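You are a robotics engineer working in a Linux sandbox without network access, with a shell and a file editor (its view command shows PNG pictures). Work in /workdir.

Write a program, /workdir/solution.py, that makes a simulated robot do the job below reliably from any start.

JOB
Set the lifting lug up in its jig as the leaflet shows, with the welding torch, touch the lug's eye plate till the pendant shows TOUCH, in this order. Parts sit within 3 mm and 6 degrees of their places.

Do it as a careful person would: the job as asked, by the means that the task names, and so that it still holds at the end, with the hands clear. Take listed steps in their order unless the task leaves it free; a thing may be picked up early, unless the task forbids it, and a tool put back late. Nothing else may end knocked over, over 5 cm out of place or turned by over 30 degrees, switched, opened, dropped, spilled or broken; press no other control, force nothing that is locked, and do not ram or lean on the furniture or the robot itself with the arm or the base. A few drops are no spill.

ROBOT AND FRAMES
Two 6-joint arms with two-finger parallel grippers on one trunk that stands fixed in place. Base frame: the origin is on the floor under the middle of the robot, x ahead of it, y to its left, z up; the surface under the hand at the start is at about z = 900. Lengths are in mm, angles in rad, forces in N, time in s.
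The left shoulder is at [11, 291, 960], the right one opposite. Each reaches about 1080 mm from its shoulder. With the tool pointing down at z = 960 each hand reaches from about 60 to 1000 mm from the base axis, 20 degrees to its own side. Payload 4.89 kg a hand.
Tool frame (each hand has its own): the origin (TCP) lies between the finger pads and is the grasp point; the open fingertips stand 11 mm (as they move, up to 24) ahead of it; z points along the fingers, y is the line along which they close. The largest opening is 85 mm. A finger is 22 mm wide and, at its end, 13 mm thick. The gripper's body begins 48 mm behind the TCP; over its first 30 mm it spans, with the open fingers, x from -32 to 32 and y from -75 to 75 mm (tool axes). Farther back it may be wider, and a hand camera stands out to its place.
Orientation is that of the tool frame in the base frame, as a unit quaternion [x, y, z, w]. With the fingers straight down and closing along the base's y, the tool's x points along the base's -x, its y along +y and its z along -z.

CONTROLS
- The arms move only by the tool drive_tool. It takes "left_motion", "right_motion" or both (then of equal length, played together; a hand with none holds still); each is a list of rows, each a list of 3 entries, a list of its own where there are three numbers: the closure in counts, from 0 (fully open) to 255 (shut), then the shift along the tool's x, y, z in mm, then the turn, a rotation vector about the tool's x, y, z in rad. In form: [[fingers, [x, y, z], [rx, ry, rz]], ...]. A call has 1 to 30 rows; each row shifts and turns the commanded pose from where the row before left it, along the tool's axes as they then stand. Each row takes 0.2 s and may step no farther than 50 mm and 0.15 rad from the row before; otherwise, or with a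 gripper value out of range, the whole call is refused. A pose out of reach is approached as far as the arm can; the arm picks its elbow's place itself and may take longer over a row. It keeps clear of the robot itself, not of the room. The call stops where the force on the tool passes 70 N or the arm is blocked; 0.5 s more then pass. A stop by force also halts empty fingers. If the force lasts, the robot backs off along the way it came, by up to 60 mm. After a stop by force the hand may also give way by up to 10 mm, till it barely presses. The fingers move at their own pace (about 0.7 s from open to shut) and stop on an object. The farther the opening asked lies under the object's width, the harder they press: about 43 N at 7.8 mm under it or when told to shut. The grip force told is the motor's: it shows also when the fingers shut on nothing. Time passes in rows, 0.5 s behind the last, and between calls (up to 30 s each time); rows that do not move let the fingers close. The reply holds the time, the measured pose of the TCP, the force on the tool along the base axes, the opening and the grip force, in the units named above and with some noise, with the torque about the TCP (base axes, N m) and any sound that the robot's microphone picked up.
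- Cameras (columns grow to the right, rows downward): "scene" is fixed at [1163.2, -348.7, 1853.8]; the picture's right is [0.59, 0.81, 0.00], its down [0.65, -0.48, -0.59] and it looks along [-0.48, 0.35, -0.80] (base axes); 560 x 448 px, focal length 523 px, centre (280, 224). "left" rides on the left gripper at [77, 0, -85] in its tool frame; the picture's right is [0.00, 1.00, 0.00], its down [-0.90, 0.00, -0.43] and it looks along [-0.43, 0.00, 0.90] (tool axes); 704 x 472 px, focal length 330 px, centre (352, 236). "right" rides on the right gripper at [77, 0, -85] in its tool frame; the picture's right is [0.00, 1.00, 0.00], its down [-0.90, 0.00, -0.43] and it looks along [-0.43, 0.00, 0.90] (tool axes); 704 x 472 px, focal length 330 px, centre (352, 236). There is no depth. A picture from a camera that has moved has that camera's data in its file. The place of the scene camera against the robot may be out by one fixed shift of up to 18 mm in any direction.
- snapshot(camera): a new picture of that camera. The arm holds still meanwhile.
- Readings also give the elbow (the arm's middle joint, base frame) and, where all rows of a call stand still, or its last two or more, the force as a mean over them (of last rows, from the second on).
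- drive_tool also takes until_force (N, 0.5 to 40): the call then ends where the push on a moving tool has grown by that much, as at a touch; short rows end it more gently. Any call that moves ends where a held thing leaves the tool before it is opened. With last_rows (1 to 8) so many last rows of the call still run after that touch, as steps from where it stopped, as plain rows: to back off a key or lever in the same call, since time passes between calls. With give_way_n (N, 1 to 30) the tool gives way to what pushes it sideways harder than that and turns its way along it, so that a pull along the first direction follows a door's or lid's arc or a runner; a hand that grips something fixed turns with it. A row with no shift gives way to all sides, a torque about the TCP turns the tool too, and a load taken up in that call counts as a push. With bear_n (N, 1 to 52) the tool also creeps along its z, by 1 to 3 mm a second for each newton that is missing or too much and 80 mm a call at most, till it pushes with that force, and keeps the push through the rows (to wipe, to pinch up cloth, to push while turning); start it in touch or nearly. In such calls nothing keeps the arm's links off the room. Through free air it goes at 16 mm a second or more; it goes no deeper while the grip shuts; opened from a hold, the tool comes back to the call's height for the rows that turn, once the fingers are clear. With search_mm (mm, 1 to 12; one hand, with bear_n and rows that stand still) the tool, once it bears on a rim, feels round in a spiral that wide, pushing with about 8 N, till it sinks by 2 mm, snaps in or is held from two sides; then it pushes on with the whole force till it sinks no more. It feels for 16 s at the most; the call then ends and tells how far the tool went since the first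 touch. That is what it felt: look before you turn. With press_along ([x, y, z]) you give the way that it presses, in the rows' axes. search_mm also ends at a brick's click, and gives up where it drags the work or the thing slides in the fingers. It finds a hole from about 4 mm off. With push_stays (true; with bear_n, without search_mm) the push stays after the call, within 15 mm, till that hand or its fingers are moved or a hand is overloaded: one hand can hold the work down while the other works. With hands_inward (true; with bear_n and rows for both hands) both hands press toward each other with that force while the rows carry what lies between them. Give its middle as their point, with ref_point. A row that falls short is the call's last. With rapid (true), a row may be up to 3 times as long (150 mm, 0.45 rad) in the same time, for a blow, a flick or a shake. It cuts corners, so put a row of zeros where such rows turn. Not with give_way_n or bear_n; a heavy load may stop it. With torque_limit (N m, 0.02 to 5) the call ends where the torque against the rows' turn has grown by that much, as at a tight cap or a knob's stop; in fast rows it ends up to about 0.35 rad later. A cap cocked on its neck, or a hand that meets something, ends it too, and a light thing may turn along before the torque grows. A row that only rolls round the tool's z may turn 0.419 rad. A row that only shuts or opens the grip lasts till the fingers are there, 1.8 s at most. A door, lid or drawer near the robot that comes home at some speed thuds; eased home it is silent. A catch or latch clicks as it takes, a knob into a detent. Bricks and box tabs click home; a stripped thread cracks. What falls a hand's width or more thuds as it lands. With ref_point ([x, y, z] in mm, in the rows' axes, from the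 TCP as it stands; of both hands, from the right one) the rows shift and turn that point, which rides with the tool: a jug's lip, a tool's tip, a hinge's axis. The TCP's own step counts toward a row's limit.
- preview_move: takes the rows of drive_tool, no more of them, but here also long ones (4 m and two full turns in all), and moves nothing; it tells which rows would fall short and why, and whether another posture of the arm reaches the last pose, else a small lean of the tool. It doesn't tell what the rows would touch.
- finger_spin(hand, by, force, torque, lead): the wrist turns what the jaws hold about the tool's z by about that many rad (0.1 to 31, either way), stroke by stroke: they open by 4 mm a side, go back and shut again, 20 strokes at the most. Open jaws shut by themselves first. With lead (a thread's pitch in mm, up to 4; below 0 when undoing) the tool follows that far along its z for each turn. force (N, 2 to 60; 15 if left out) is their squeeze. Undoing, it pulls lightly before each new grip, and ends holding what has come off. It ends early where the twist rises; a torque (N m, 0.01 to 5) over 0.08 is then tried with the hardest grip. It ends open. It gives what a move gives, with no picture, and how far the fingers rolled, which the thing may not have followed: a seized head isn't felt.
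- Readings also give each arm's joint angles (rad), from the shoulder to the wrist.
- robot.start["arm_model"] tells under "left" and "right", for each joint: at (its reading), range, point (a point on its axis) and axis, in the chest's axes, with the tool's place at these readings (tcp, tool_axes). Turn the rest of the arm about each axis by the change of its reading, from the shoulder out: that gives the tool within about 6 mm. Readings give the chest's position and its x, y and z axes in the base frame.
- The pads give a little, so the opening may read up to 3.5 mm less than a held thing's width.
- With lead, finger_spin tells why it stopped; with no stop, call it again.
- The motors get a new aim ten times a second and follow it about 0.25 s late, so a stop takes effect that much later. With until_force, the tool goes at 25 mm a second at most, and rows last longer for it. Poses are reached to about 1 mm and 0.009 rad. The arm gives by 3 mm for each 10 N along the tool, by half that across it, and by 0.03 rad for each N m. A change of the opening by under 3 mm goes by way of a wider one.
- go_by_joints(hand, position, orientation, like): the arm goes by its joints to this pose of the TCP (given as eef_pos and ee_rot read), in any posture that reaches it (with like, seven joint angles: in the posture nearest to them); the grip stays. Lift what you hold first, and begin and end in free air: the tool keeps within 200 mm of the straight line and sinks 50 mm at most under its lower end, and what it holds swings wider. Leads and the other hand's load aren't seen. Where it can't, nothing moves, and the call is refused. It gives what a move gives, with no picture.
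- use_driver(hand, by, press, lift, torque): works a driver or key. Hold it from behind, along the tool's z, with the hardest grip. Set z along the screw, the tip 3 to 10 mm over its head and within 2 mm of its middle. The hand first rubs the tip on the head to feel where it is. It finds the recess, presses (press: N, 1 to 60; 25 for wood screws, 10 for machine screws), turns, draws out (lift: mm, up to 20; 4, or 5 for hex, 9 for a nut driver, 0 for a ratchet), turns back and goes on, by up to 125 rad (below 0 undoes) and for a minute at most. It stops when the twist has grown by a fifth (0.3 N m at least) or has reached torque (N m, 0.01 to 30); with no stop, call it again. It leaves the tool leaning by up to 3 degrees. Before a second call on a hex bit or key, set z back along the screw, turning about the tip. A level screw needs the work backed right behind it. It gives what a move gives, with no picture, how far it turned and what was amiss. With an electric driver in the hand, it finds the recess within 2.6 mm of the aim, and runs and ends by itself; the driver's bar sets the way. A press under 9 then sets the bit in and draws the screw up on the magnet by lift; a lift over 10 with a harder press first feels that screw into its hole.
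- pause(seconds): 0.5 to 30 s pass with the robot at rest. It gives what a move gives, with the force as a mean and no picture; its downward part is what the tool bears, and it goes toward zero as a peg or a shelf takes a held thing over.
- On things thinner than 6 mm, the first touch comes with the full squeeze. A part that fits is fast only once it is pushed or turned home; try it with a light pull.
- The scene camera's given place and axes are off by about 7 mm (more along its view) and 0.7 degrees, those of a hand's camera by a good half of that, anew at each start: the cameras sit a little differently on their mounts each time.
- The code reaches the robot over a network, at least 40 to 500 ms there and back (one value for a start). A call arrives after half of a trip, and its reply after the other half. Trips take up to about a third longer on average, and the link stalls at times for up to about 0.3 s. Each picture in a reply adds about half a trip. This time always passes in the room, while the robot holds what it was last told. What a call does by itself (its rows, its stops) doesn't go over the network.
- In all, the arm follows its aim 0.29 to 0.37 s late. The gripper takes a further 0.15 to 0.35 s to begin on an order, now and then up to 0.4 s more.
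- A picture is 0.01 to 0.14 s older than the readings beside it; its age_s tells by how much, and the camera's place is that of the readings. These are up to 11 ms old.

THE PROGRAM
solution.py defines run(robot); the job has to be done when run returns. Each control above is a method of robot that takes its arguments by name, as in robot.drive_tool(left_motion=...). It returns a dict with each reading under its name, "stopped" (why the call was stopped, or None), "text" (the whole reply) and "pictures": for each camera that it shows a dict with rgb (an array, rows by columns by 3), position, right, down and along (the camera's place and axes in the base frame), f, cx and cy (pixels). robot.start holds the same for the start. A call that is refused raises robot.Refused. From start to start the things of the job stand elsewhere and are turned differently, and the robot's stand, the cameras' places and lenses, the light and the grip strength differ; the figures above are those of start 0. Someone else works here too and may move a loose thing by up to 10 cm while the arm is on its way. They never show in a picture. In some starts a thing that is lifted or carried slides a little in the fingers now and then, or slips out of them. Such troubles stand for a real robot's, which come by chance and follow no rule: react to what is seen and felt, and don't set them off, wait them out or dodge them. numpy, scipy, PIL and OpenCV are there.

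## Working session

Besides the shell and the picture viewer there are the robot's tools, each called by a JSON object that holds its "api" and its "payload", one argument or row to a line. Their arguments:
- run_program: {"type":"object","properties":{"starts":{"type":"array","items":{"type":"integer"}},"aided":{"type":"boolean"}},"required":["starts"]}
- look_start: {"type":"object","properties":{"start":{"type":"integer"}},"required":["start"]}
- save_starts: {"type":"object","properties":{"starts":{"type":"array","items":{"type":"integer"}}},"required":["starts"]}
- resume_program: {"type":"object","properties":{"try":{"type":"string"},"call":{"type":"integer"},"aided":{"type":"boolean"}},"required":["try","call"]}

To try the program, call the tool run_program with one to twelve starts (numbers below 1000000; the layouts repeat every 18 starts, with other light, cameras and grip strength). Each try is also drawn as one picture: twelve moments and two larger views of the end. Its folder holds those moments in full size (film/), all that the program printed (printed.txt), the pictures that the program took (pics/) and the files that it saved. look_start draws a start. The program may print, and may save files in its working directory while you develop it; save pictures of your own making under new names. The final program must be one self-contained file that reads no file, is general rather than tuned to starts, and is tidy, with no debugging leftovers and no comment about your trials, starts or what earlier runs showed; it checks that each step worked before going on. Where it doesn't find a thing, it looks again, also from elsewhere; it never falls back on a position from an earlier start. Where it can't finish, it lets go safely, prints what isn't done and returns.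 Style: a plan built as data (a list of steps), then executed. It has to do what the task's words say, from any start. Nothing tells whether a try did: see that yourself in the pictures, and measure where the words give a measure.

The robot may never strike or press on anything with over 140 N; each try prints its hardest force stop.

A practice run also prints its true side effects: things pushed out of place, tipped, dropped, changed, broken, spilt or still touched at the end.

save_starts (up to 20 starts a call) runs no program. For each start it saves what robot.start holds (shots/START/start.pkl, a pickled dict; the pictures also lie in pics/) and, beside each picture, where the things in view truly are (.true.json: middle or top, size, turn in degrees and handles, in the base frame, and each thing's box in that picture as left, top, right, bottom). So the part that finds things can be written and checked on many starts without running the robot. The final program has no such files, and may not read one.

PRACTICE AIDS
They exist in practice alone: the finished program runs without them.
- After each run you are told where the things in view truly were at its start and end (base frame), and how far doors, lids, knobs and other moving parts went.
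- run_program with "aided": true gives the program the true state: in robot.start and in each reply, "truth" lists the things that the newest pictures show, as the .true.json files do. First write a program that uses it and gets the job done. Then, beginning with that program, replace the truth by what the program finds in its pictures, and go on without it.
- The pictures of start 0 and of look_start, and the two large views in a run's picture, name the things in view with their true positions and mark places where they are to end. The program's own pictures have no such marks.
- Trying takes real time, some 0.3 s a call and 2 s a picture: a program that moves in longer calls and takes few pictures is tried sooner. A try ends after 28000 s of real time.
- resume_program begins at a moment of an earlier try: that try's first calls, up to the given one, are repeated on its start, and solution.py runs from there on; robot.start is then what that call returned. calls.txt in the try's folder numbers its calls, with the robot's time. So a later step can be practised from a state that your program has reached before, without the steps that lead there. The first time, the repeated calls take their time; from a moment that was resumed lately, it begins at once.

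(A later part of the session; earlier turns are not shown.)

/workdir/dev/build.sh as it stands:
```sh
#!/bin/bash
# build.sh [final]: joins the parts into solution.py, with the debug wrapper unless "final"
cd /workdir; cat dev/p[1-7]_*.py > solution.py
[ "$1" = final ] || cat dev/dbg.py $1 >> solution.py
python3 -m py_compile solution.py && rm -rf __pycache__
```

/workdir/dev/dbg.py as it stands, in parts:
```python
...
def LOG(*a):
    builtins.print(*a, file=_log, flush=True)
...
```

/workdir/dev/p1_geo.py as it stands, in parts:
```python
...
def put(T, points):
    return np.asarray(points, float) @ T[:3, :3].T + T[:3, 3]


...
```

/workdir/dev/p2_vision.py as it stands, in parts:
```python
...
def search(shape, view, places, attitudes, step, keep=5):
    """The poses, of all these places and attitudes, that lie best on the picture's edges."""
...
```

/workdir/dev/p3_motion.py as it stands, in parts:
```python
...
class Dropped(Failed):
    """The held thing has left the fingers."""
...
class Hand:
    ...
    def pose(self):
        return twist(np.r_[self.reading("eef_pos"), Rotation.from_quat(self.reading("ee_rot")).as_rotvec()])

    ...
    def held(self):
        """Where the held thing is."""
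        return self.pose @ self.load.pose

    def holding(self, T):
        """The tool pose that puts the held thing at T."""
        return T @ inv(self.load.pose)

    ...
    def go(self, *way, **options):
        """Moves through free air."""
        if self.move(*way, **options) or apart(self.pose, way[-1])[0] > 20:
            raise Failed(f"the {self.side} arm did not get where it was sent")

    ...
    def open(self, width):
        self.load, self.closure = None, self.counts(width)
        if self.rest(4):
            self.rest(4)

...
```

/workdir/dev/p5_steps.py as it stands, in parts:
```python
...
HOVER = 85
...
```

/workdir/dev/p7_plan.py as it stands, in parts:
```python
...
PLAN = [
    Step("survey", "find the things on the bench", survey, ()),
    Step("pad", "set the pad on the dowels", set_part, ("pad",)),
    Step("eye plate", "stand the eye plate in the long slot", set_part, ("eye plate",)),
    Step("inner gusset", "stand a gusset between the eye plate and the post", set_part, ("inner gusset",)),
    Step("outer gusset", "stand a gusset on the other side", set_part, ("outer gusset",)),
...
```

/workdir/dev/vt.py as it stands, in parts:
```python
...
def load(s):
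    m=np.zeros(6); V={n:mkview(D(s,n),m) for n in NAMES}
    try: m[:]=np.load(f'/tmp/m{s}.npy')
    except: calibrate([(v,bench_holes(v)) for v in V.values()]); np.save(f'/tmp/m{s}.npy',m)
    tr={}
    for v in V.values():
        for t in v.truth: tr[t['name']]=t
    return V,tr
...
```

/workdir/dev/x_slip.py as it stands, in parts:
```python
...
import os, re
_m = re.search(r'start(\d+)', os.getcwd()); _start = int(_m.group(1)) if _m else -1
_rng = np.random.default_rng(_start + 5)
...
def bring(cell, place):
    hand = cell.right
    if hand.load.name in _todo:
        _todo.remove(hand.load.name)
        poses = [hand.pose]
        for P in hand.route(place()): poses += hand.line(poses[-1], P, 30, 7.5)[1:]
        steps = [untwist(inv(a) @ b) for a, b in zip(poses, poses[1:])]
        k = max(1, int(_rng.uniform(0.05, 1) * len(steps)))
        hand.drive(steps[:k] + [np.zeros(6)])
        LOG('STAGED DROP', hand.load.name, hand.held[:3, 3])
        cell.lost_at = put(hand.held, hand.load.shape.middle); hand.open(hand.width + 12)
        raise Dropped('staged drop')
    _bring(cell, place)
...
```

```bash
cd /workdir; cat dev/p4_cell.py
```

```text
# ---------------------------------------------------------------- the parts and how they are held

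# A grasp: the tool's pose in the part's frame, the part's width there, the opening, and a cost.
Grasp = namedtuple("Grasp", "pose width opening cost")
Load = namedtuple("Load", "shape pose width name")
# A part: the grasps for setting it in; its poses on the lug (whose frame is the pad's, with y toward the post),
# how far it may be off there, how deep it goes in and how wide of its seat it comes down; its places on the
# board and the depth of their slots; the attitudes in which it may lie about, those in which it lies flat,
# the lines on which it can be pinched then (a point, the way of closing and the width), and the rolls that
# leave it looking the same.
Part = namedtuple("Part", "shape grasps seats slack depth berth rests slot fallen flat lines rolls", defaults=[(0,)])


def grasp(tips, yaw, width, opening, cost, lean=0.0, roll=0.0):
    """The grasp that has the closed fingertips at this point."""
    return Grasp(back(pointing(tips, yaw, lean, roll), finger_reach(width)), width, opening, cost)


@lru_cache(None)
def pinches(name):
    """The grasps from all round a part's lines, the firmest first."""
    part, found = PARTS[name], []
    for (point, way, width), angle, flip, aside, past in itertools.product(
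            part.lines, range(0, 360, 10), (0, 180), (-10, 0, 10), (1.4, 4.5, 9)):
        tips = pose(*point) @ way @ pose(pitch=angle) @ pose(aside, 0, past, flip)
        x, y, z = put(inv(tips), part.shape.skin).T
        on_pads, in_palm = (abs(x) < 11) & (z < 0), (abs(x) < 22) & (z < -38)
        if not in_palm.any() and abs(y[on_pads]).max(initial=0) < width / 2 + 1:
            cost = (9 - past) / 8 + abs(aside) / 20 + norm(point - part.shape.middle) / 30
            found += [Grasp(back(tips, finger_reach(width)), width, min(width + more, 85), cost + dearer)
                      for more, dearer in ((12, 0), (5, 0.8))]
    return sorted(found, key=lambda g: g.cost)


PAD_OPENING = 66
PAD_GRASPS = [grasp((end * x, aside, 4 - depth), 90 - 90 * end * side, 56, PAD_OPENING,
                    (37 - x) / 60 + (6.5 - depth) / 3 + abs(roll) / 8 + abs(aside) / 8 + (side < 0) * 0.8, roll=roll)
              for end, x, side, depth, roll, aside in itertools.product(
                  (1, -1), (37, 28, 15), (1, -1), (6.5, 5, 3.5), (0, 6, -6), (0, 2.5, -2.5))]
PIN_GRASPS = [Grasp(back(pointing((x, 0, 0), yaw, lean), finger_reach(28) - 8), 28, 40,
                    (x + 13) / 30 + abs(lean) / 40 + yaw / 300)
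              for x, yaw, lean in itertools.product((-13, -5), (0, 180), range(-40, 41, 10))]
PIN_ROLLS = (0, 20, -20, 30, -30, 40, -40)
UPRIGHT = (3, 0.5, 0.5, 2, 1, 1)
ON_A_FACE = (0, 90), (0, -90)
ALONG_X, ALONG_Y, ALONG_Z, ACROSS_SLOPE = pose(yaw=90), pose(), pose(roll=90), pose(pitch=-36) @ pose(yaw=90)
OUTER_GUSSET = Part(
    GUSSET, [grasp((9.5, 0, z), yaw, 5, 20, yaw / 360 + (z - 7) / 4) for z in (7, 17) for yaw in (0, 180)],
    seats=[pose(0, -15, 4, -90)], slack=UPRIGHT, depth=7.6, berth=4,
    rests=[pose(x, 48, 18, yaw) for yaw in (90, -90) for x in (-38, -98)], slot=11.6,
    fallen=lying(GUSSET, 15, *ON_A_FACE, *((pitch, 0) for pitch in (0, 54, -54, 90, -90, 126, 180))),
    flat=lying(GUSSET, 30, *ON_A_FACE),
    lines=[((0, 0, 10), ALONG_Y, 5), ((-6, 0, 21), ALONG_Y, 5), ((0, 0, 9.5), ALONG_X, 23), ((0, 0, 4), ALONG_X, 23),
           ((-3.7, 0, 11.2), ALONG_Z, 37.6), ((0, 0, 6), ACROSS_SLOPE, 25.7)])
PARTS = {
    "pad": Part(
        PAD, PAD_GRASPS,
        seats=[pose(), pose(yaw=180)], slack=(0.5, 0.5, 1, 0.5, 0.5, 0.5), depth=15, berth=0,
        rests=[], slot=0,
        fallen=lying(PAD, 7, (0, 0), (0, 30), (20, 0), (0, 90)), flat=lying(PAD, 30, (0, 0), (0, 180)),
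        lines=[((x, 0, 0), ALONG_Y, 56) for x in (0, 25, -25, 42, -42)] + [((0, y, 0), ALONG_Z, 8) for y in (15, -15)],
        rolls=(0, 180)),
    "eye plate": Part(
        EYE, [grasp((0, 0, 44), yaw, 6, 25, 0) for yaw in (0, 180)],
        seats=[pose(z=4), pose(z=4, yaw=180)], slack=UPRIGHT, depth=7.6, berth=0,
        rests=[pose(55, 48, 17.7, yaw) for yaw in (0, 180)], slot=16,
        fallen=lying(EYE, 8, (0, 90), (0, 70), (0, 110), (0, 0), (95, 0), (29, 0)), flat=lying(EYE, 30, *ON_A_FACE),
        lines=[((x, 0, z), ALONG_Y, 6) for x, z in ((0, 30), (12, 38), (-12, 38), (0, 10))]
        + [((0, 0, z), ALONG_X, width) for z, width in ((35, 47), (50, 44.3), (12, 50.6))]
        + [((0, 0, 31.2), ALONG_Z, 77.6)]),
    "inner gusset": OUTER_GUSSET._replace(seats=[pose(0, 15, 4, 90)]),
    "outer gusset": OUTER_GUSSET,
    "pin": Part(
        PIN, PIN_GRASPS,
        seats=[pose(0, -3, 52, 90)], slack=(5, 1, 1, 0, 0.3, 1), depth=78, berth=0,
        rests=[pose(64.5, -52, 30, 90)], slot=0,
        fallen=lying(PIN, 6, (4.4, 0)) + lying(PIN, 360, (-90, 0)), flat=lying(PIN, 30, (4.4, 0)),
        lines=[((x, 0, 0), ALONG_Y, width) for x, width in ((-11, 28), (20, 16), (50, 16))],
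        rolls=range(0, 360, 3)),
}
SHAPES = {name: thing.shape for name, thing in (KINDS | PARTS).items()}
FURNITURE = ("leaflet", "pendant", "steel angle")
LUG_ON_JIG = pose(0, -10, 20)
SEATED = (2.5, 5)
IN_FINGERS = np.array([1, 0, 1, 0, 1, 0])
# Overviews of the bench: the point looked at, the tool's yaw and the camera's tilt.
OUTLOOKS = [((500, -120), 0, 0), ((800, -50), 20, 28), ((500, 230), 90, 30), ((600, -330), -40, 10),
            ((620, 60), 45, 24), ((420, -150), -90, 15), ((860, 120), 40, 40)]


# ---------------------------------------------------------------- the work cell

class Cell:
    """The robot, and what it knows of the things on the bench."""

    def __init__(self, robot):
        self.robot, self.readings = robot, dict(robot.start)
        self.right, self.left = Hand(self, "right"), Hand(self, "left")
        self.grid = None
        self.poses, self.seated, self.reached = {}, [], set()
        self.doubted, self.missed, self.album = {}, [], {}
        self.lost_at = self.torch_home = self.handover = None

    def call(self, control, **arguments):
        reply = getattr(self.robot, control)(**arguments)
        self.readings.update(reply)
        return reply

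    @property
    def level(self):
        return BENCH if self.grid is None else self.grid[2, 3]

    @property
    def lug(self):
        return self.poses["pad"] if self.seated else self.poses["jig"] @ LUG_ON_JIG

    @property
    def achieved(self):
        in_hand = {"torch"} if self.left.load and not self.right.load or "touch" in self.reached else set()
        return {*self.seated, *self.reached} - {"torch"} | in_hand

    def on_board(self, name):
        return name in self.poses and all(abs((inv(self.poses["board"]) @ self.poses[name])[:2, 3]) < (130, 85))

    def off_seat(self, name):
        """How far a part is from its seat, as a distance and an angle."""
        seats = [self.lug @ seat for seat in PARTS[name].seats]
        poses = [self.poses[name] @ pose(roll=roll) for roll in PARTS[name].rolls] if name in self.poses else []
        return min((apart(T, S) for T in poses for S in seats), key=sum, default=(np.inf, np.inf))

    def free_rests(self, name):
        others = [self.poses[n] for n in PARTS if n != name and n in self.poses]
        rests = [self.poses["board"] @ rest for rest in PARTS[name].rests]
        return [rest for rest in rests if all(apart(rest, T)[0] > 25 for T in others)]

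    def things(self, *but):
        return [(SHAPES[n], T) for n, T in self.poses.items() if n not in but] + [(TABLE, pose(z=self.level))]

    def room(self, T, width, *but):
        """The right arm's room at this pose; it keeps a wider berth round the furniture."""
        furniture = [(SHAPES[n], self.poses[n]) for n in FURNITURE if n in self.poses]
        if not self.right.reaches(T) or self.right.gap_to_other(T) < 25:
            return -99
        return min(self.right.gap(T, self.things(*but, *FURNITURE), width, enough=3),
                   self.right.gap(T, furniture, width, enough=9) - 6)

    def update(self, name, T):
        """Notes where a thing is; what stands on it goes along."""
        if name in self.poses:
            riders = {"jig": self.seated, "board": [n for n in PARTS if self.on_board(n)]}
            for rider in set(riders.get(name, [])) & set(self.poses):
                self.poses[rider] = T @ inv(self.poses[name]) @ self.poses[rider]
        self.poses[name] = T

    def remember(self, subject, views):
        """Keeps pictures from a time when the places of all parts are known."""
        if set(PARTS) <= set(self.poses):
            self.album[subject] = views, dict(self.poses)

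    def overview(self, point, yaw, tilt):
        self.right.travel(watching((*point, self.level), 490, yaw, tilt))
        return self.right.look()

    def inspect(self, shape, T, but=(), distance=215, count=2):
        """Close pictures of a thing from different sides."""
        hand, points = self.right, put(T, shape.skin[::len(shape.skin) // 60 + 1])
        options, views = [], []
        for yaw, tilt, farther in itertools.product(range(-180, 180, 30), (18, 35, 50), (0, 70)):
            W = watching(put(T, shape.middle), distance + farther, yaw, tilt)
            if hand.reaches(W) and hand.leeway(W) > 20:
                eye = (W @ LENS)[:3, 3]
                hidden = np.any([s.hides(put(inv(P), points), put(inv(P), eye)) for s, P in self.things(*but)], 0)
                turn = abs(hand.posture(W)[2] - hand.posture(hand.pose)[2])
                options.append((hidden.mean() + tilt / 150 + farther / 300 + turn / 900, unit(eye - points.mean(0)), W))
        while options and len(views) < count:
            _, side, W = min(options, key=lambda o: o[0])
            if hand.route(W):
                hand.travel(W)
                views.append(hand.look())
                options = [o for o in options if o[1] @ side < np.cos(np.radians(27))]
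            options = [o for o in options if o[2] is not W]
        if not views:
            raise Failed("there is no place to look from")
        return views

    def guesses(self, name):
        """Where a thing may be: where it was, then wherever the overviews show something like it."""
        kind, outlooks = KINDS[name], OUTLOOKS
        if name in self.poses:
            yield self.poses[name]
            outlooks = sorted(OUTLOOKS, key=lambda o: norm(self.poses[name][:2, 3] - o[0]))
        for outlook in outlooks:
            for T, score in find(kind, [self.overview(*outlook)], self.level)[:1]:
                if score > kind.good - 0.12:
                    yield T

    def locate(self, name):
        """Measures a thing from close by; gives the pictures."""
        kind = KINDS[name]
        for guess in self.guesses(name):
            self.update(name, guess)
            own = [name, *self.seated] if name == "jig" else [name]
            views = self.inspect(NOZZLE if name == "torch" else kind.shape, guess, own, 290 if name == "board" else 215)
            if len(self.right.sightings) < 12:
                self.grid = calibrate(self.right.sightings)
            T, score = fit(kind.shape, guess, views, kind.slack, self.things(name), FAR)
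            if score <= kind.good and kind.slack != FLAT:
                propped = hunt(kind.shape, guess, views, guess @ pose(*kind.point), (10, 10, 3, 8, 5, 5))
                T, score = best_fit(kind.shape, propped, views, ASKEW, self.things(name))
            if score > kind.good:
                self.update(name, T)
                if name in ("jig", "board"):
                    self.remember(name, views)
                return views
        raise Failed(f"the {name} was not found")

    def still_there(self, name, views, others=()):
        """Whether these pictures show a thing where it was; once found again at that place, it is trusted."""
        here = self.poses[name]
        T, score = fit(SHAPES[name], here, views, (2, 2, 0.3, 0.3, 0.3, 2), [*self.things(name), *others])
        if score > 0.45 and np.hypot(*apart(T, here)) < 3:
            return True
        before = self.doubted.pop(name, None)
        if before is not None and np.hypot(*apart(before, here)) < 3:
            return True
        self.doubted[name] = here
        return False

    def judge(self, name, views, margin):
        """A part's pose in or over its seat and its score; standing proud has to score better by the margin."""
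        part, others = PARTS[name], self.things(name)
        seat, way_out = self.lug @ part.seats[0], np.array([-1, 0, 0]) if name == "pin" else UP
        T, score = fit(part.shape, seat, views, part.slack, others, NEAR)
        guesses = [seat @ pose(*way_out * d) for d in np.arange(3.8, min(part.depth, 30) + 1, 3.8)]
        proud, likelier = best_fit(part.shape, guesses, views, part.slack, others, NEAR)
        return (proud, likelier) if likelier > score + margin else (T, score)

    def check_lug(self, *new):
        """Measures the jig, and notes which parts sit in it as they should."""
        views = self.locate("jig")
        expected, self.seated = [name for name in PARTS if name in (*self.seated, *new)], []
        for name in expected:
            margin, enough = (0.08, 0.5) if name in new else (0.15, 0.38)
            T, score = self.judge(name, views, margin)
            if score < enough + 0.05 or apart(T, self.lug @ PARTS[name].seats[0])[0] > 2.5:
                closer = self.inspect(SHAPES[name], self.lug @ PARTS[name].seats[0], [name], 185)
                T, score = self.judge(name, closer, margin)
            self.poses[name] = T
            if score < enough:
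                self.lost_at = self.poses.pop(name)[:3, 3]
            elif np.less(self.off_seat(name), SEATED).all():
                self.seated.append(name)

    def examine(self, name, guess, anyhow=False):
        """Looks closely for a part at or near this pose; tells whether it was found."""
        part, things = PARTS[name], self.things(name)
        views = self.inspect(part.shape, guess, [name], count=3)
        middle = np.r_[put(guess, part.shape.middle)[:2], self.level]
        found = [refine(part.shape, guess, views, things)]
        for attitudes in (part.fallen, tumbled(part.shape))[:1 + anyhow]:
            if max(score for _, score in found) < 0.7:
                near = rummage(part.shape, attitudes, views, things, middle, 30, 2.5, 10)
                found += near + [refine(part.shape, T, views, things) for T, _ in near[:2]]
        T, score = max(found, key=lambda f: f[1])
        if score < 0.57 or len(views) < 2:
            return False
        T = max((T @ pose(roll=roll) for roll in part.rolls), key=lambda P: P[2, 2])
        self.poses[name] = rested(part.shape, T, things, part.flat)
        return True

    def changed_places(self):
        """Takes the kept pictures anew; gives the places where something has turned up since."""
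        hand, marked = self.right, []
        for views, poses in self.album.values():
            moved = [(SHAPES[n], T) for a, b in ((poses, self.poses), (self.poses, poses)) for n, T in a.items()
                     if n not in b or np.hypot(*apart(T, b[n])) > 3]
            for old in views:
                with suppress(Failed):
                    hand.travel(old.hiders[0][1])
                    hand.settle(old.hiders[0][1], 1)
                    view = hand.look()
                    marked.append((view, view.news(old, moved)))
        return novelties(marked, np.r_[self.lost_at[:2], self.level])

    def seek(self, name):
        """Looks for a part that may lie anyhow: where things have changed, round where it was lost, and farther out."""
        part, examined, self.right.closure = PARTS[name], [], 0
        self.locate("jig")
        for place in self.changed_places()[:3]:
            with suppress(Failed):
                if self.examine(name, pose(*place) @ pose(*-part.shape.middle), True):
                    return
        for offset in [(0, 0), *circle(220, n=6)]:
            middle = np.r_[self.lost_at[:2] + offset, self.level]
            middle[0] = max(middle[0], 360)
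            with suppress(Failed):
                views = self.inspect(PATCH, pose(*middle), distance=280, count=3)
                for T, score in rummage(part.shape, part.fallen, views, self.things(name), middle, 150, 3.5, 20)[:5]:
                    if score > 0.38 and all(apart(T, other)[0] > 30 for other in examined):
                        examined.append(T)
                        if self.examine(name, T):
                            return
        raise Failed(f"the {name} was not found")

    def locate_part(self, name):
        """Finds a part: half way in its seat, in its place on the board, where it was left, or anywhere about."""
        part = PARTS[name]
        if name in self.poses and np.less(self.off_seat(name), (35, 5)).all():
            return
        if part.rests and (name not in self.poses or self.on_board(name)):
            views = self.locate("board")
            guesses = [rest @ pose(along) for rest in self.free_rests(name) for along in (0, -5, 5)]
            T, score = best_fit(part.shape, guesses, views, part.slack, self.things(*PARTS), NEAR)
            if score > 0.58:
                self.poses[name] = T
                return
        if name in self.poses:
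            if self.examine(name, self.poses[name]):
                return
            self.lost_at = self.poses.pop(name)[:3, 3]
        self.seek(name)
```

```bash
cd /workdir; cat > dev/x_near.py <<'EOF'
# dev hook: starts 3000..3999 open the fingers once over the lug, on the way down of a gusset
import os, re
_m = re.search(r'start(\d+)', os.getcwd()); _start = int(_m.group(1)) if _m else -1
_rng = np.random.default_rng(_start + 5)
_todo = [['inner gusset'], ['inner gusset'], ['outer gusset']][_start % 3] if 3000 <= _start < 4000 else []
_insert = insert
def insert(cell, seat, part):
    hand = cell.right
    if hand.load.name in _todo:
        _todo.remove(hand.load.name)
        hand.go(hand.holding(seat @ pose(part.berth + _rng.uniform(-1, 1), _rng.uniform(-6, 6), _rng.uniform(55, HOVER))))
        LOG('STAGED DROP', hand.load.name, hand.held[:3, 3])
        cell.lost_at = put(hand.held, hand.load.shape.middle); hand.open(hand.width + 12)
        raise Dropped('staged drop')
    return _insert(cell, seat, part)
if _todo: PLAN[:] = PLAN[:max(i for i, s in enumerate(PLAN) if s.goal in _todo) + 1]
EOF
dev/build.sh dev/x_near.py; ls runs | tail -3; cat dev/p6_torch.py
```

```text
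035_start309
035_start310
035_start311


# ---------------------------------------------------------------- steps: the torch

# The handle lies beyond both arms' reach in places, so the right hand lifts the torch by its neck and gives
# the handle to the left. The lift follows the pull of the cable: it is given in the frame of the torch where
# it lies, as places of the neck's bend with a share of the roll, and the tail keeps pointing at CABLE.
BEND = np.array([-163.0, 9.5, 0.0])
CABLE = np.array([195.0, -55.0, -27.0])
LIFT = [((-194, 56, 43), 0), ((-224, 120, 113), 0.2), ((-250, 206, 173), 0.6), ((-256, 329, 193), 1)]
NECK_GRASP = Grasp(back(pointing(BEND + (2.5, -1.7, 0), -35, 30), finger_reach(17) - 11), 18, 40, 0)
# The neck creeps toward the fingertips while it rolls in them, so it is taken deeper where the bench allows it.
DEEP_NECK_GRASP = NECK_GRASP.pose @ pose(z=6)
HANDLE_GRASPS = [Grasp(back(pointing((20, 0, 0), 0, lean), 5), 36, 85, 0) for lean in (-5, -10, 0, -15, 10, 20)]
GENTLY, STAND_OFF = dict(step=12, turn=3), 55


def lifted(home, roll=10):
    """The torch's poses on its way from where it lies to where it is handed over."""
    way = []
    for point, share in LIFT:
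        tail = unit(CABLE - point)
        way.append(home @ pose(*point, heading(tail), -np.degrees(np.arcsin(tail[2])), -roll * share) @ pose(*-BEND))
    return way


def measure_torch(hand, views):
    """Finds how the torch sits in this hand."""
    guesses = hunt(TORCH, hand.held, views, hand.pose @ pose(z=10), (4, 1.5, 4, 7, 8, 3))
    T, score = best_fit(TORCH, [hand.held, *guesses], views, ASKEW, hand.cell.things())
    if score < 0.5:
        raise Failed("the torch was not seen in the hand")
    hand.note_hold(T)


def wait_for_torch(cell, way):
    """Brings the left hand to a place over the hand-over that is out of the right arm's way."""
    left, handle = cell.left, way[-1][:3, 3]
    spots = [pointing(handle + (x, y, z), heading(way[-1][:3, 0]), lean)
             for z, y, x, lean in itertools.product((230, 190), (70, 110, 150), (50, 0, -50), (0, 15, 30))]
    spots = [W for W in spots if left.reaches(W) and left.leeway(W) > 20
             and min(left.gap_to_other(W, T @ NECK_GRASP.pose) for T in way) > 30]
    if not spots:
        raise Failed("there is no place for the left hand to wait")
    left.closure = 0
    left.travel(next(filter(left.route, spots[:8]), spots[0]))


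def room_for_both(cell, T, tool):
    """The room for the arms with the torch at T, the right hand at its neck and the left one at this pose."""
    left, right, neck = cell.left, cell.right, T @ NECK_GRASP.pose
    reserves = [823 - hand.posture(back(P, STAND_OFF))[1] for hand, P in ((left, tool), (right, neck))]
    apart_by = [right.gap_to_other(back(neck, d), tool) - 10 for d in (0, STAND_OFF)]
    return min(left.gap(tool, cell.things(), enough=35), *apart_by, *reserves) if left.reaches(tool) else -99


def close_in(hand, T, where):
    """Brings the open fingers round the torch, which the other hand holds."""
    if hand.move(T, step=4, turn=2, until_force=6) or apart(hand.pose, T)[0] > 6:
        hand.move(back(hand.pose, STAND_OFF))
        raise Failed(f"something is in the way at the torch's {where}")


def take_torch(cell):
    """Lifts the torch by its neck and passes its handle to the left hand."""
    right, left = cell.right, cell.left
    if not right.load:
        left.travel(PARKED)
        cell.locate("pendant")
        cell.locate("torch")
        if cell.torch_home is None:
            cell.torch_home = cell.poses["torch"]
        way = lifted(cell.torch_home)
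        wait_for_torch(cell, way)
        left.look()
        with suppress(Failed):
            calibrate(left.sightings, cell.grid)
        pick(cell, "torch", NECK_GRASP)
        right.go(*(T @ NECK_GRASP.pose for T in way), **GENTLY)
    views = [left.look(), right.look()]
    measure_torch(right, views)
    g = max(HANDLE_GRASPS, key=lambda g: room_for_both(cell, right.held, right.held @ g.pose))
    over = lambda: back(right.held @ g.pose, STAND_OFF)
    left.go(over(), step=25)
    measure_torch(right, [*views, left.look()])
    close_in(left, right.held @ g.pose, "handle")
    cell.handover = right.held
    left.grip(Load(TORCH, inv(left.pose) @ right.held, g.width, "torch"))
    right.open(60)
    right.move(back(right.pose, STAND_OFF), step=20)
    measure_torch(left, [right.look(), left.look()])


def choose_touch(cell, poses):
    """The torch's pose with the wire on the eye plate, close to one of these poses; and the plate's normal there."""
    left, eye, best = cell.left, cell.poses["eye plate"], (-0.9, None, None)
    lug = [(SHAPES[name], cell.poses[name]) for name in ("jig", *PARTS) if name in cell.poses]
    spokes = prism(circle(1.0, n=9, end=180), 1, 0)
    spots = [(22 * s, s) for s in spokes] + [(18 * s + 3 * n, n) for s in spokes for n in prism([(0, 0)], 1, -1, 1)]
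    for P, (point, normal) in itertools.product(poses, spots):
        T = shifted(P, put(eye, point + 48 * UP) - put(P, WIRE_TIP))
        normal, tool = eye[:3, :3] @ normal, left.holding(T)
        if (T[:3, :3] @ (WIRE_TIP - BEND)) @ normal < 0 and left.reaches(shifted(tool, 15 * (normal + UP))):
            tried = sum(apart(pose(*put(T, WIRE_TIP)), spot)[0] < 6 for spot in cell.missed)
            cost = apart(poses[0], T)[1] / 50 + apart(P, shifted(T, 15 * normal))[0] / 300 + min(tried, 2) / 4
            room = clearance([(TORCH, shifted(T, by)) for by in (0, 15 * normal, 15 * normal + 20 * UP)], lug, 5) / 5
            if room - cost > best[0]:
                room = min(room, left.gap(tool, cell.things(), enough=22) / 22)
                best = max(best, (room - cost if room > 0 else -1, T, normal), key=lambda b: b[0])
    if best[1] is None:
        raise Failed("there is no room to bring the torch to the eye plate")
    return best[1:]


def shows_touch(cell):
    """Looks for the word on the pendant's display, seen straight on at four pixels to a mm."""
    view, = cell.inspect(DISPLAY, cell.poses["pendant"], ["pendant"], 200, 1)
    x, y = np.meshgrid(np.arange(-42, 42, 0.25), np.arange(20, -20, -0.25))
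    display = sample(view.soft[..., 1], view.project(put(cell.poses["pendant"], np.dstack([x, y, 67 + 0 * x]))))
    word = cv2.putText(np.zeros((90, 320), np.uint8), "TOUCH", (10, 70), cv2.FONT_HERSHEY_SIMPLEX, 2.4, 1, 7)
    left, top, width, height = cv2.boundingRect(word)
    word = cv2.resize(-np.float32(word[top:top + height, left:left + width]), (193, 38), interpolation=cv2.INTER_AREA)
    word = cv2.GaussianBlur(word, (0, 0), 2)
    return max(cv2.matchTemplate(display, w, cv2.TM_CCOEFF_NORMED).max() for w in (word, word[::-1, ::-1])) > 0.62


def stand_aside(cell):
    cell.right.closure = 0
    cell.right.travel(watching(cell.lug[:3, 3] - [0, 230, 0], 400, 60, 15))


def hover_torch(cell, T):
    """Brings the torch to this pose and measures where it really is, since the cable turns it in the fingers."""
    left = cell.left
    stand_aside(cell)
    tool = left.holding(T)
    left.go(placed(tool, np.r_[tool[:2, 3], max(tool[2, 3], left.pose[2, 3])]), tool, **GENTLY)
    views = cell.inspect(NOZZLE, left.held, distance=200)
    measure_torch(left, views)
    if not cell.still_there("jig", views, [(TORCH, left.held)]):
        left.go(left.holding(left.held @ pose(pitch=8)), **GENTLY)
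        cell.check_lug()
        raise Failed("the jig is no longer where it was")


def aim_torch(cell):
    """Brings the wire before the eye plate; gives the point to touch and the plate's normal there."""
    top = put(cell.poses["eye plate"], 85 * UP)
    level = [pose(*top, heading(cell.torch_home[:3, 0]) - yaw, roll=-roll) @ pose(*-WIRE_TIP)
             for yaw, roll in itertools.product((37, 31, 44, 52), (24, 16, 32))]
    T, normal = choose_touch(cell, level)
    hover_torch(cell, shifted(T, 15 * normal) @ pose(pitch=8))
    for _ in range(2):
        hover_torch(cell, shifted(T, 15 * normal))
        T, normal = choose_touch(cell, [cell.left.held])
        if apart(cell.left.held, shifted(T, 15 * normal))[0] < 12:
            break
    return put(T, WIRE_TIP), normal


def touch_eye_plate(cell):
    """Sets the wire on the eye plate, measuring where it is after each step, till the pendant shows TOUCH."""
    left = cell.left
    point, normal = aim_torch(cell)
    cell.missed.append(pose(*point))
    over = lambda height: shifted(left.pose, point + height * normal - put(left.held, WIRE_TIP))
    left.go(over(15), step=4)
    for height in (5, -1.5, -2, -3):
        left.move(over(height), step=1, until_force=3)
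        left.rest(5)
        if touched := height < 0 and shows_touch(cell):
            left.rest(10)
            break
        measure_torch(left, cell.inspect(NOZZLE, left.held, distance=200))
    left.go(over(15), step=4)
    left.go(left.holding(left.held @ pose(pitch=8)), **GENTLY)
    if not touched:
        raise Failed("the pendant did not show TOUCH")


def hand_torch_back(cell):
    """Holds the torch out about where it was handed over, and the right hand takes its neck."""
    right, left = cell.right, cell.left
    room, middle = lambda T: room_for_both(cell, T, left.holding(T)), cell.handover[:3, 3]
    offers = [placed(pose(yaw=yaw) @ cell.handover @ pose(pitch=-dip), middle + (0, -aside, up))
              for aside, up, dip, yaw in itertools.product((0, 25, 50), (0, 25), (5, 10), (3, 8))]
    for _ in range(3):
        stand_aside(cell)
        left.go(left.holding(max(offers, key=room)), **GENTLY)
        measure_torch(left, [*cell.inspect(NOZZLE, left.held, distance=220), left.look()])
        if room(left.held) > 15:
            break
    T, right.closure = left.held @ DEEP_NECK_GRASP, right.counts(60)
    right.travel(back(T, STAND_OFF))
    right.settle(back(T, 35), 1.2)
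    close_in(right, T, "neck")
    right.grip(Load(TORCH, inv(right.pose) @ left.held, NECK_GRASP.width, "torch"))
    left.open(85)
    left.move(back(left.pose, STAND_OFF), step=15)


def lay_torch(cell, way):
    """The right hand takes the torch this way and lays it down where it lay, allowing for the cable's swing."""
    right, home = cell.right, cell.torch_home @ pose(y=14)
    right.go(*(T @ NECK_GRASP.pose for T in [*way, shifted(home, 15 * UP)]), **GENTLY)
    right.move(shifted(home, UP) @ NECK_GRASP.pose, step=2, until_force=8)
    right.open(NECK_GRASP.opening)
    right.go(back(right.pose, 60), step=15)
    right.closure = 0
    cell.poses["torch"] = home


def put_torch_back(cell):
    """Gives the neck back to the right hand, which lays the torch down; sets it right if it lies askew."""
    way = lifted(cell.torch_home)
    if cell.left.load:
        hand_torch_back(cell)
        wait_for_torch(cell, way)
    if cell.right.load:
        roll = -Rotation.from_matrix(cell.right.held[:3, :3]).as_euler("ZYX", degrees=True)[2]
        lay_torch(cell, lifted(cell.torch_home, roll)[::-1])
    cell.left.travel(PARKED)
    for _ in range(3):
        cell.locate("torch")
        if np.less(apart(cell.poses["torch"], cell.torch_home), (30, 20)).all():
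            return
        pick(cell, "torch", NECK_GRASP)
        lay_torch(cell, [shifted(cell.right.held, 30 * UP)])
    raise Failed("the torch does not lie where it lay")


def finish(cell):
    cell.check_lug()
    cell.right.travel(CLEAR)


def give_up(cell):
    """Puts down whatever is still held, and takes the hands clear."""
    for _ in range(3):
        with suppress(Exception):
            if load := cell.left.load or cell.right.load:
                put_torch_back(cell) if load.name == "torch" else set_down(cell, load.name)
    for hand in (cell.right, cell.left):
        with suppress(Exception):
            if hand.load:
                lower = (shifted(hand.pose, -UP * d) for d in range(0, 500, 5))
                hand.move(*itertools.takewhile(lambda T: hand.gap(T, cell.things()) > 5, lower), until_force=8)
                hand.open(85)
                hand.go(back(hand.pose, 40), step=8)
        with suppress(Exception):
            hand.travel(PARKED if hand is cell.left else CLEAR)
```

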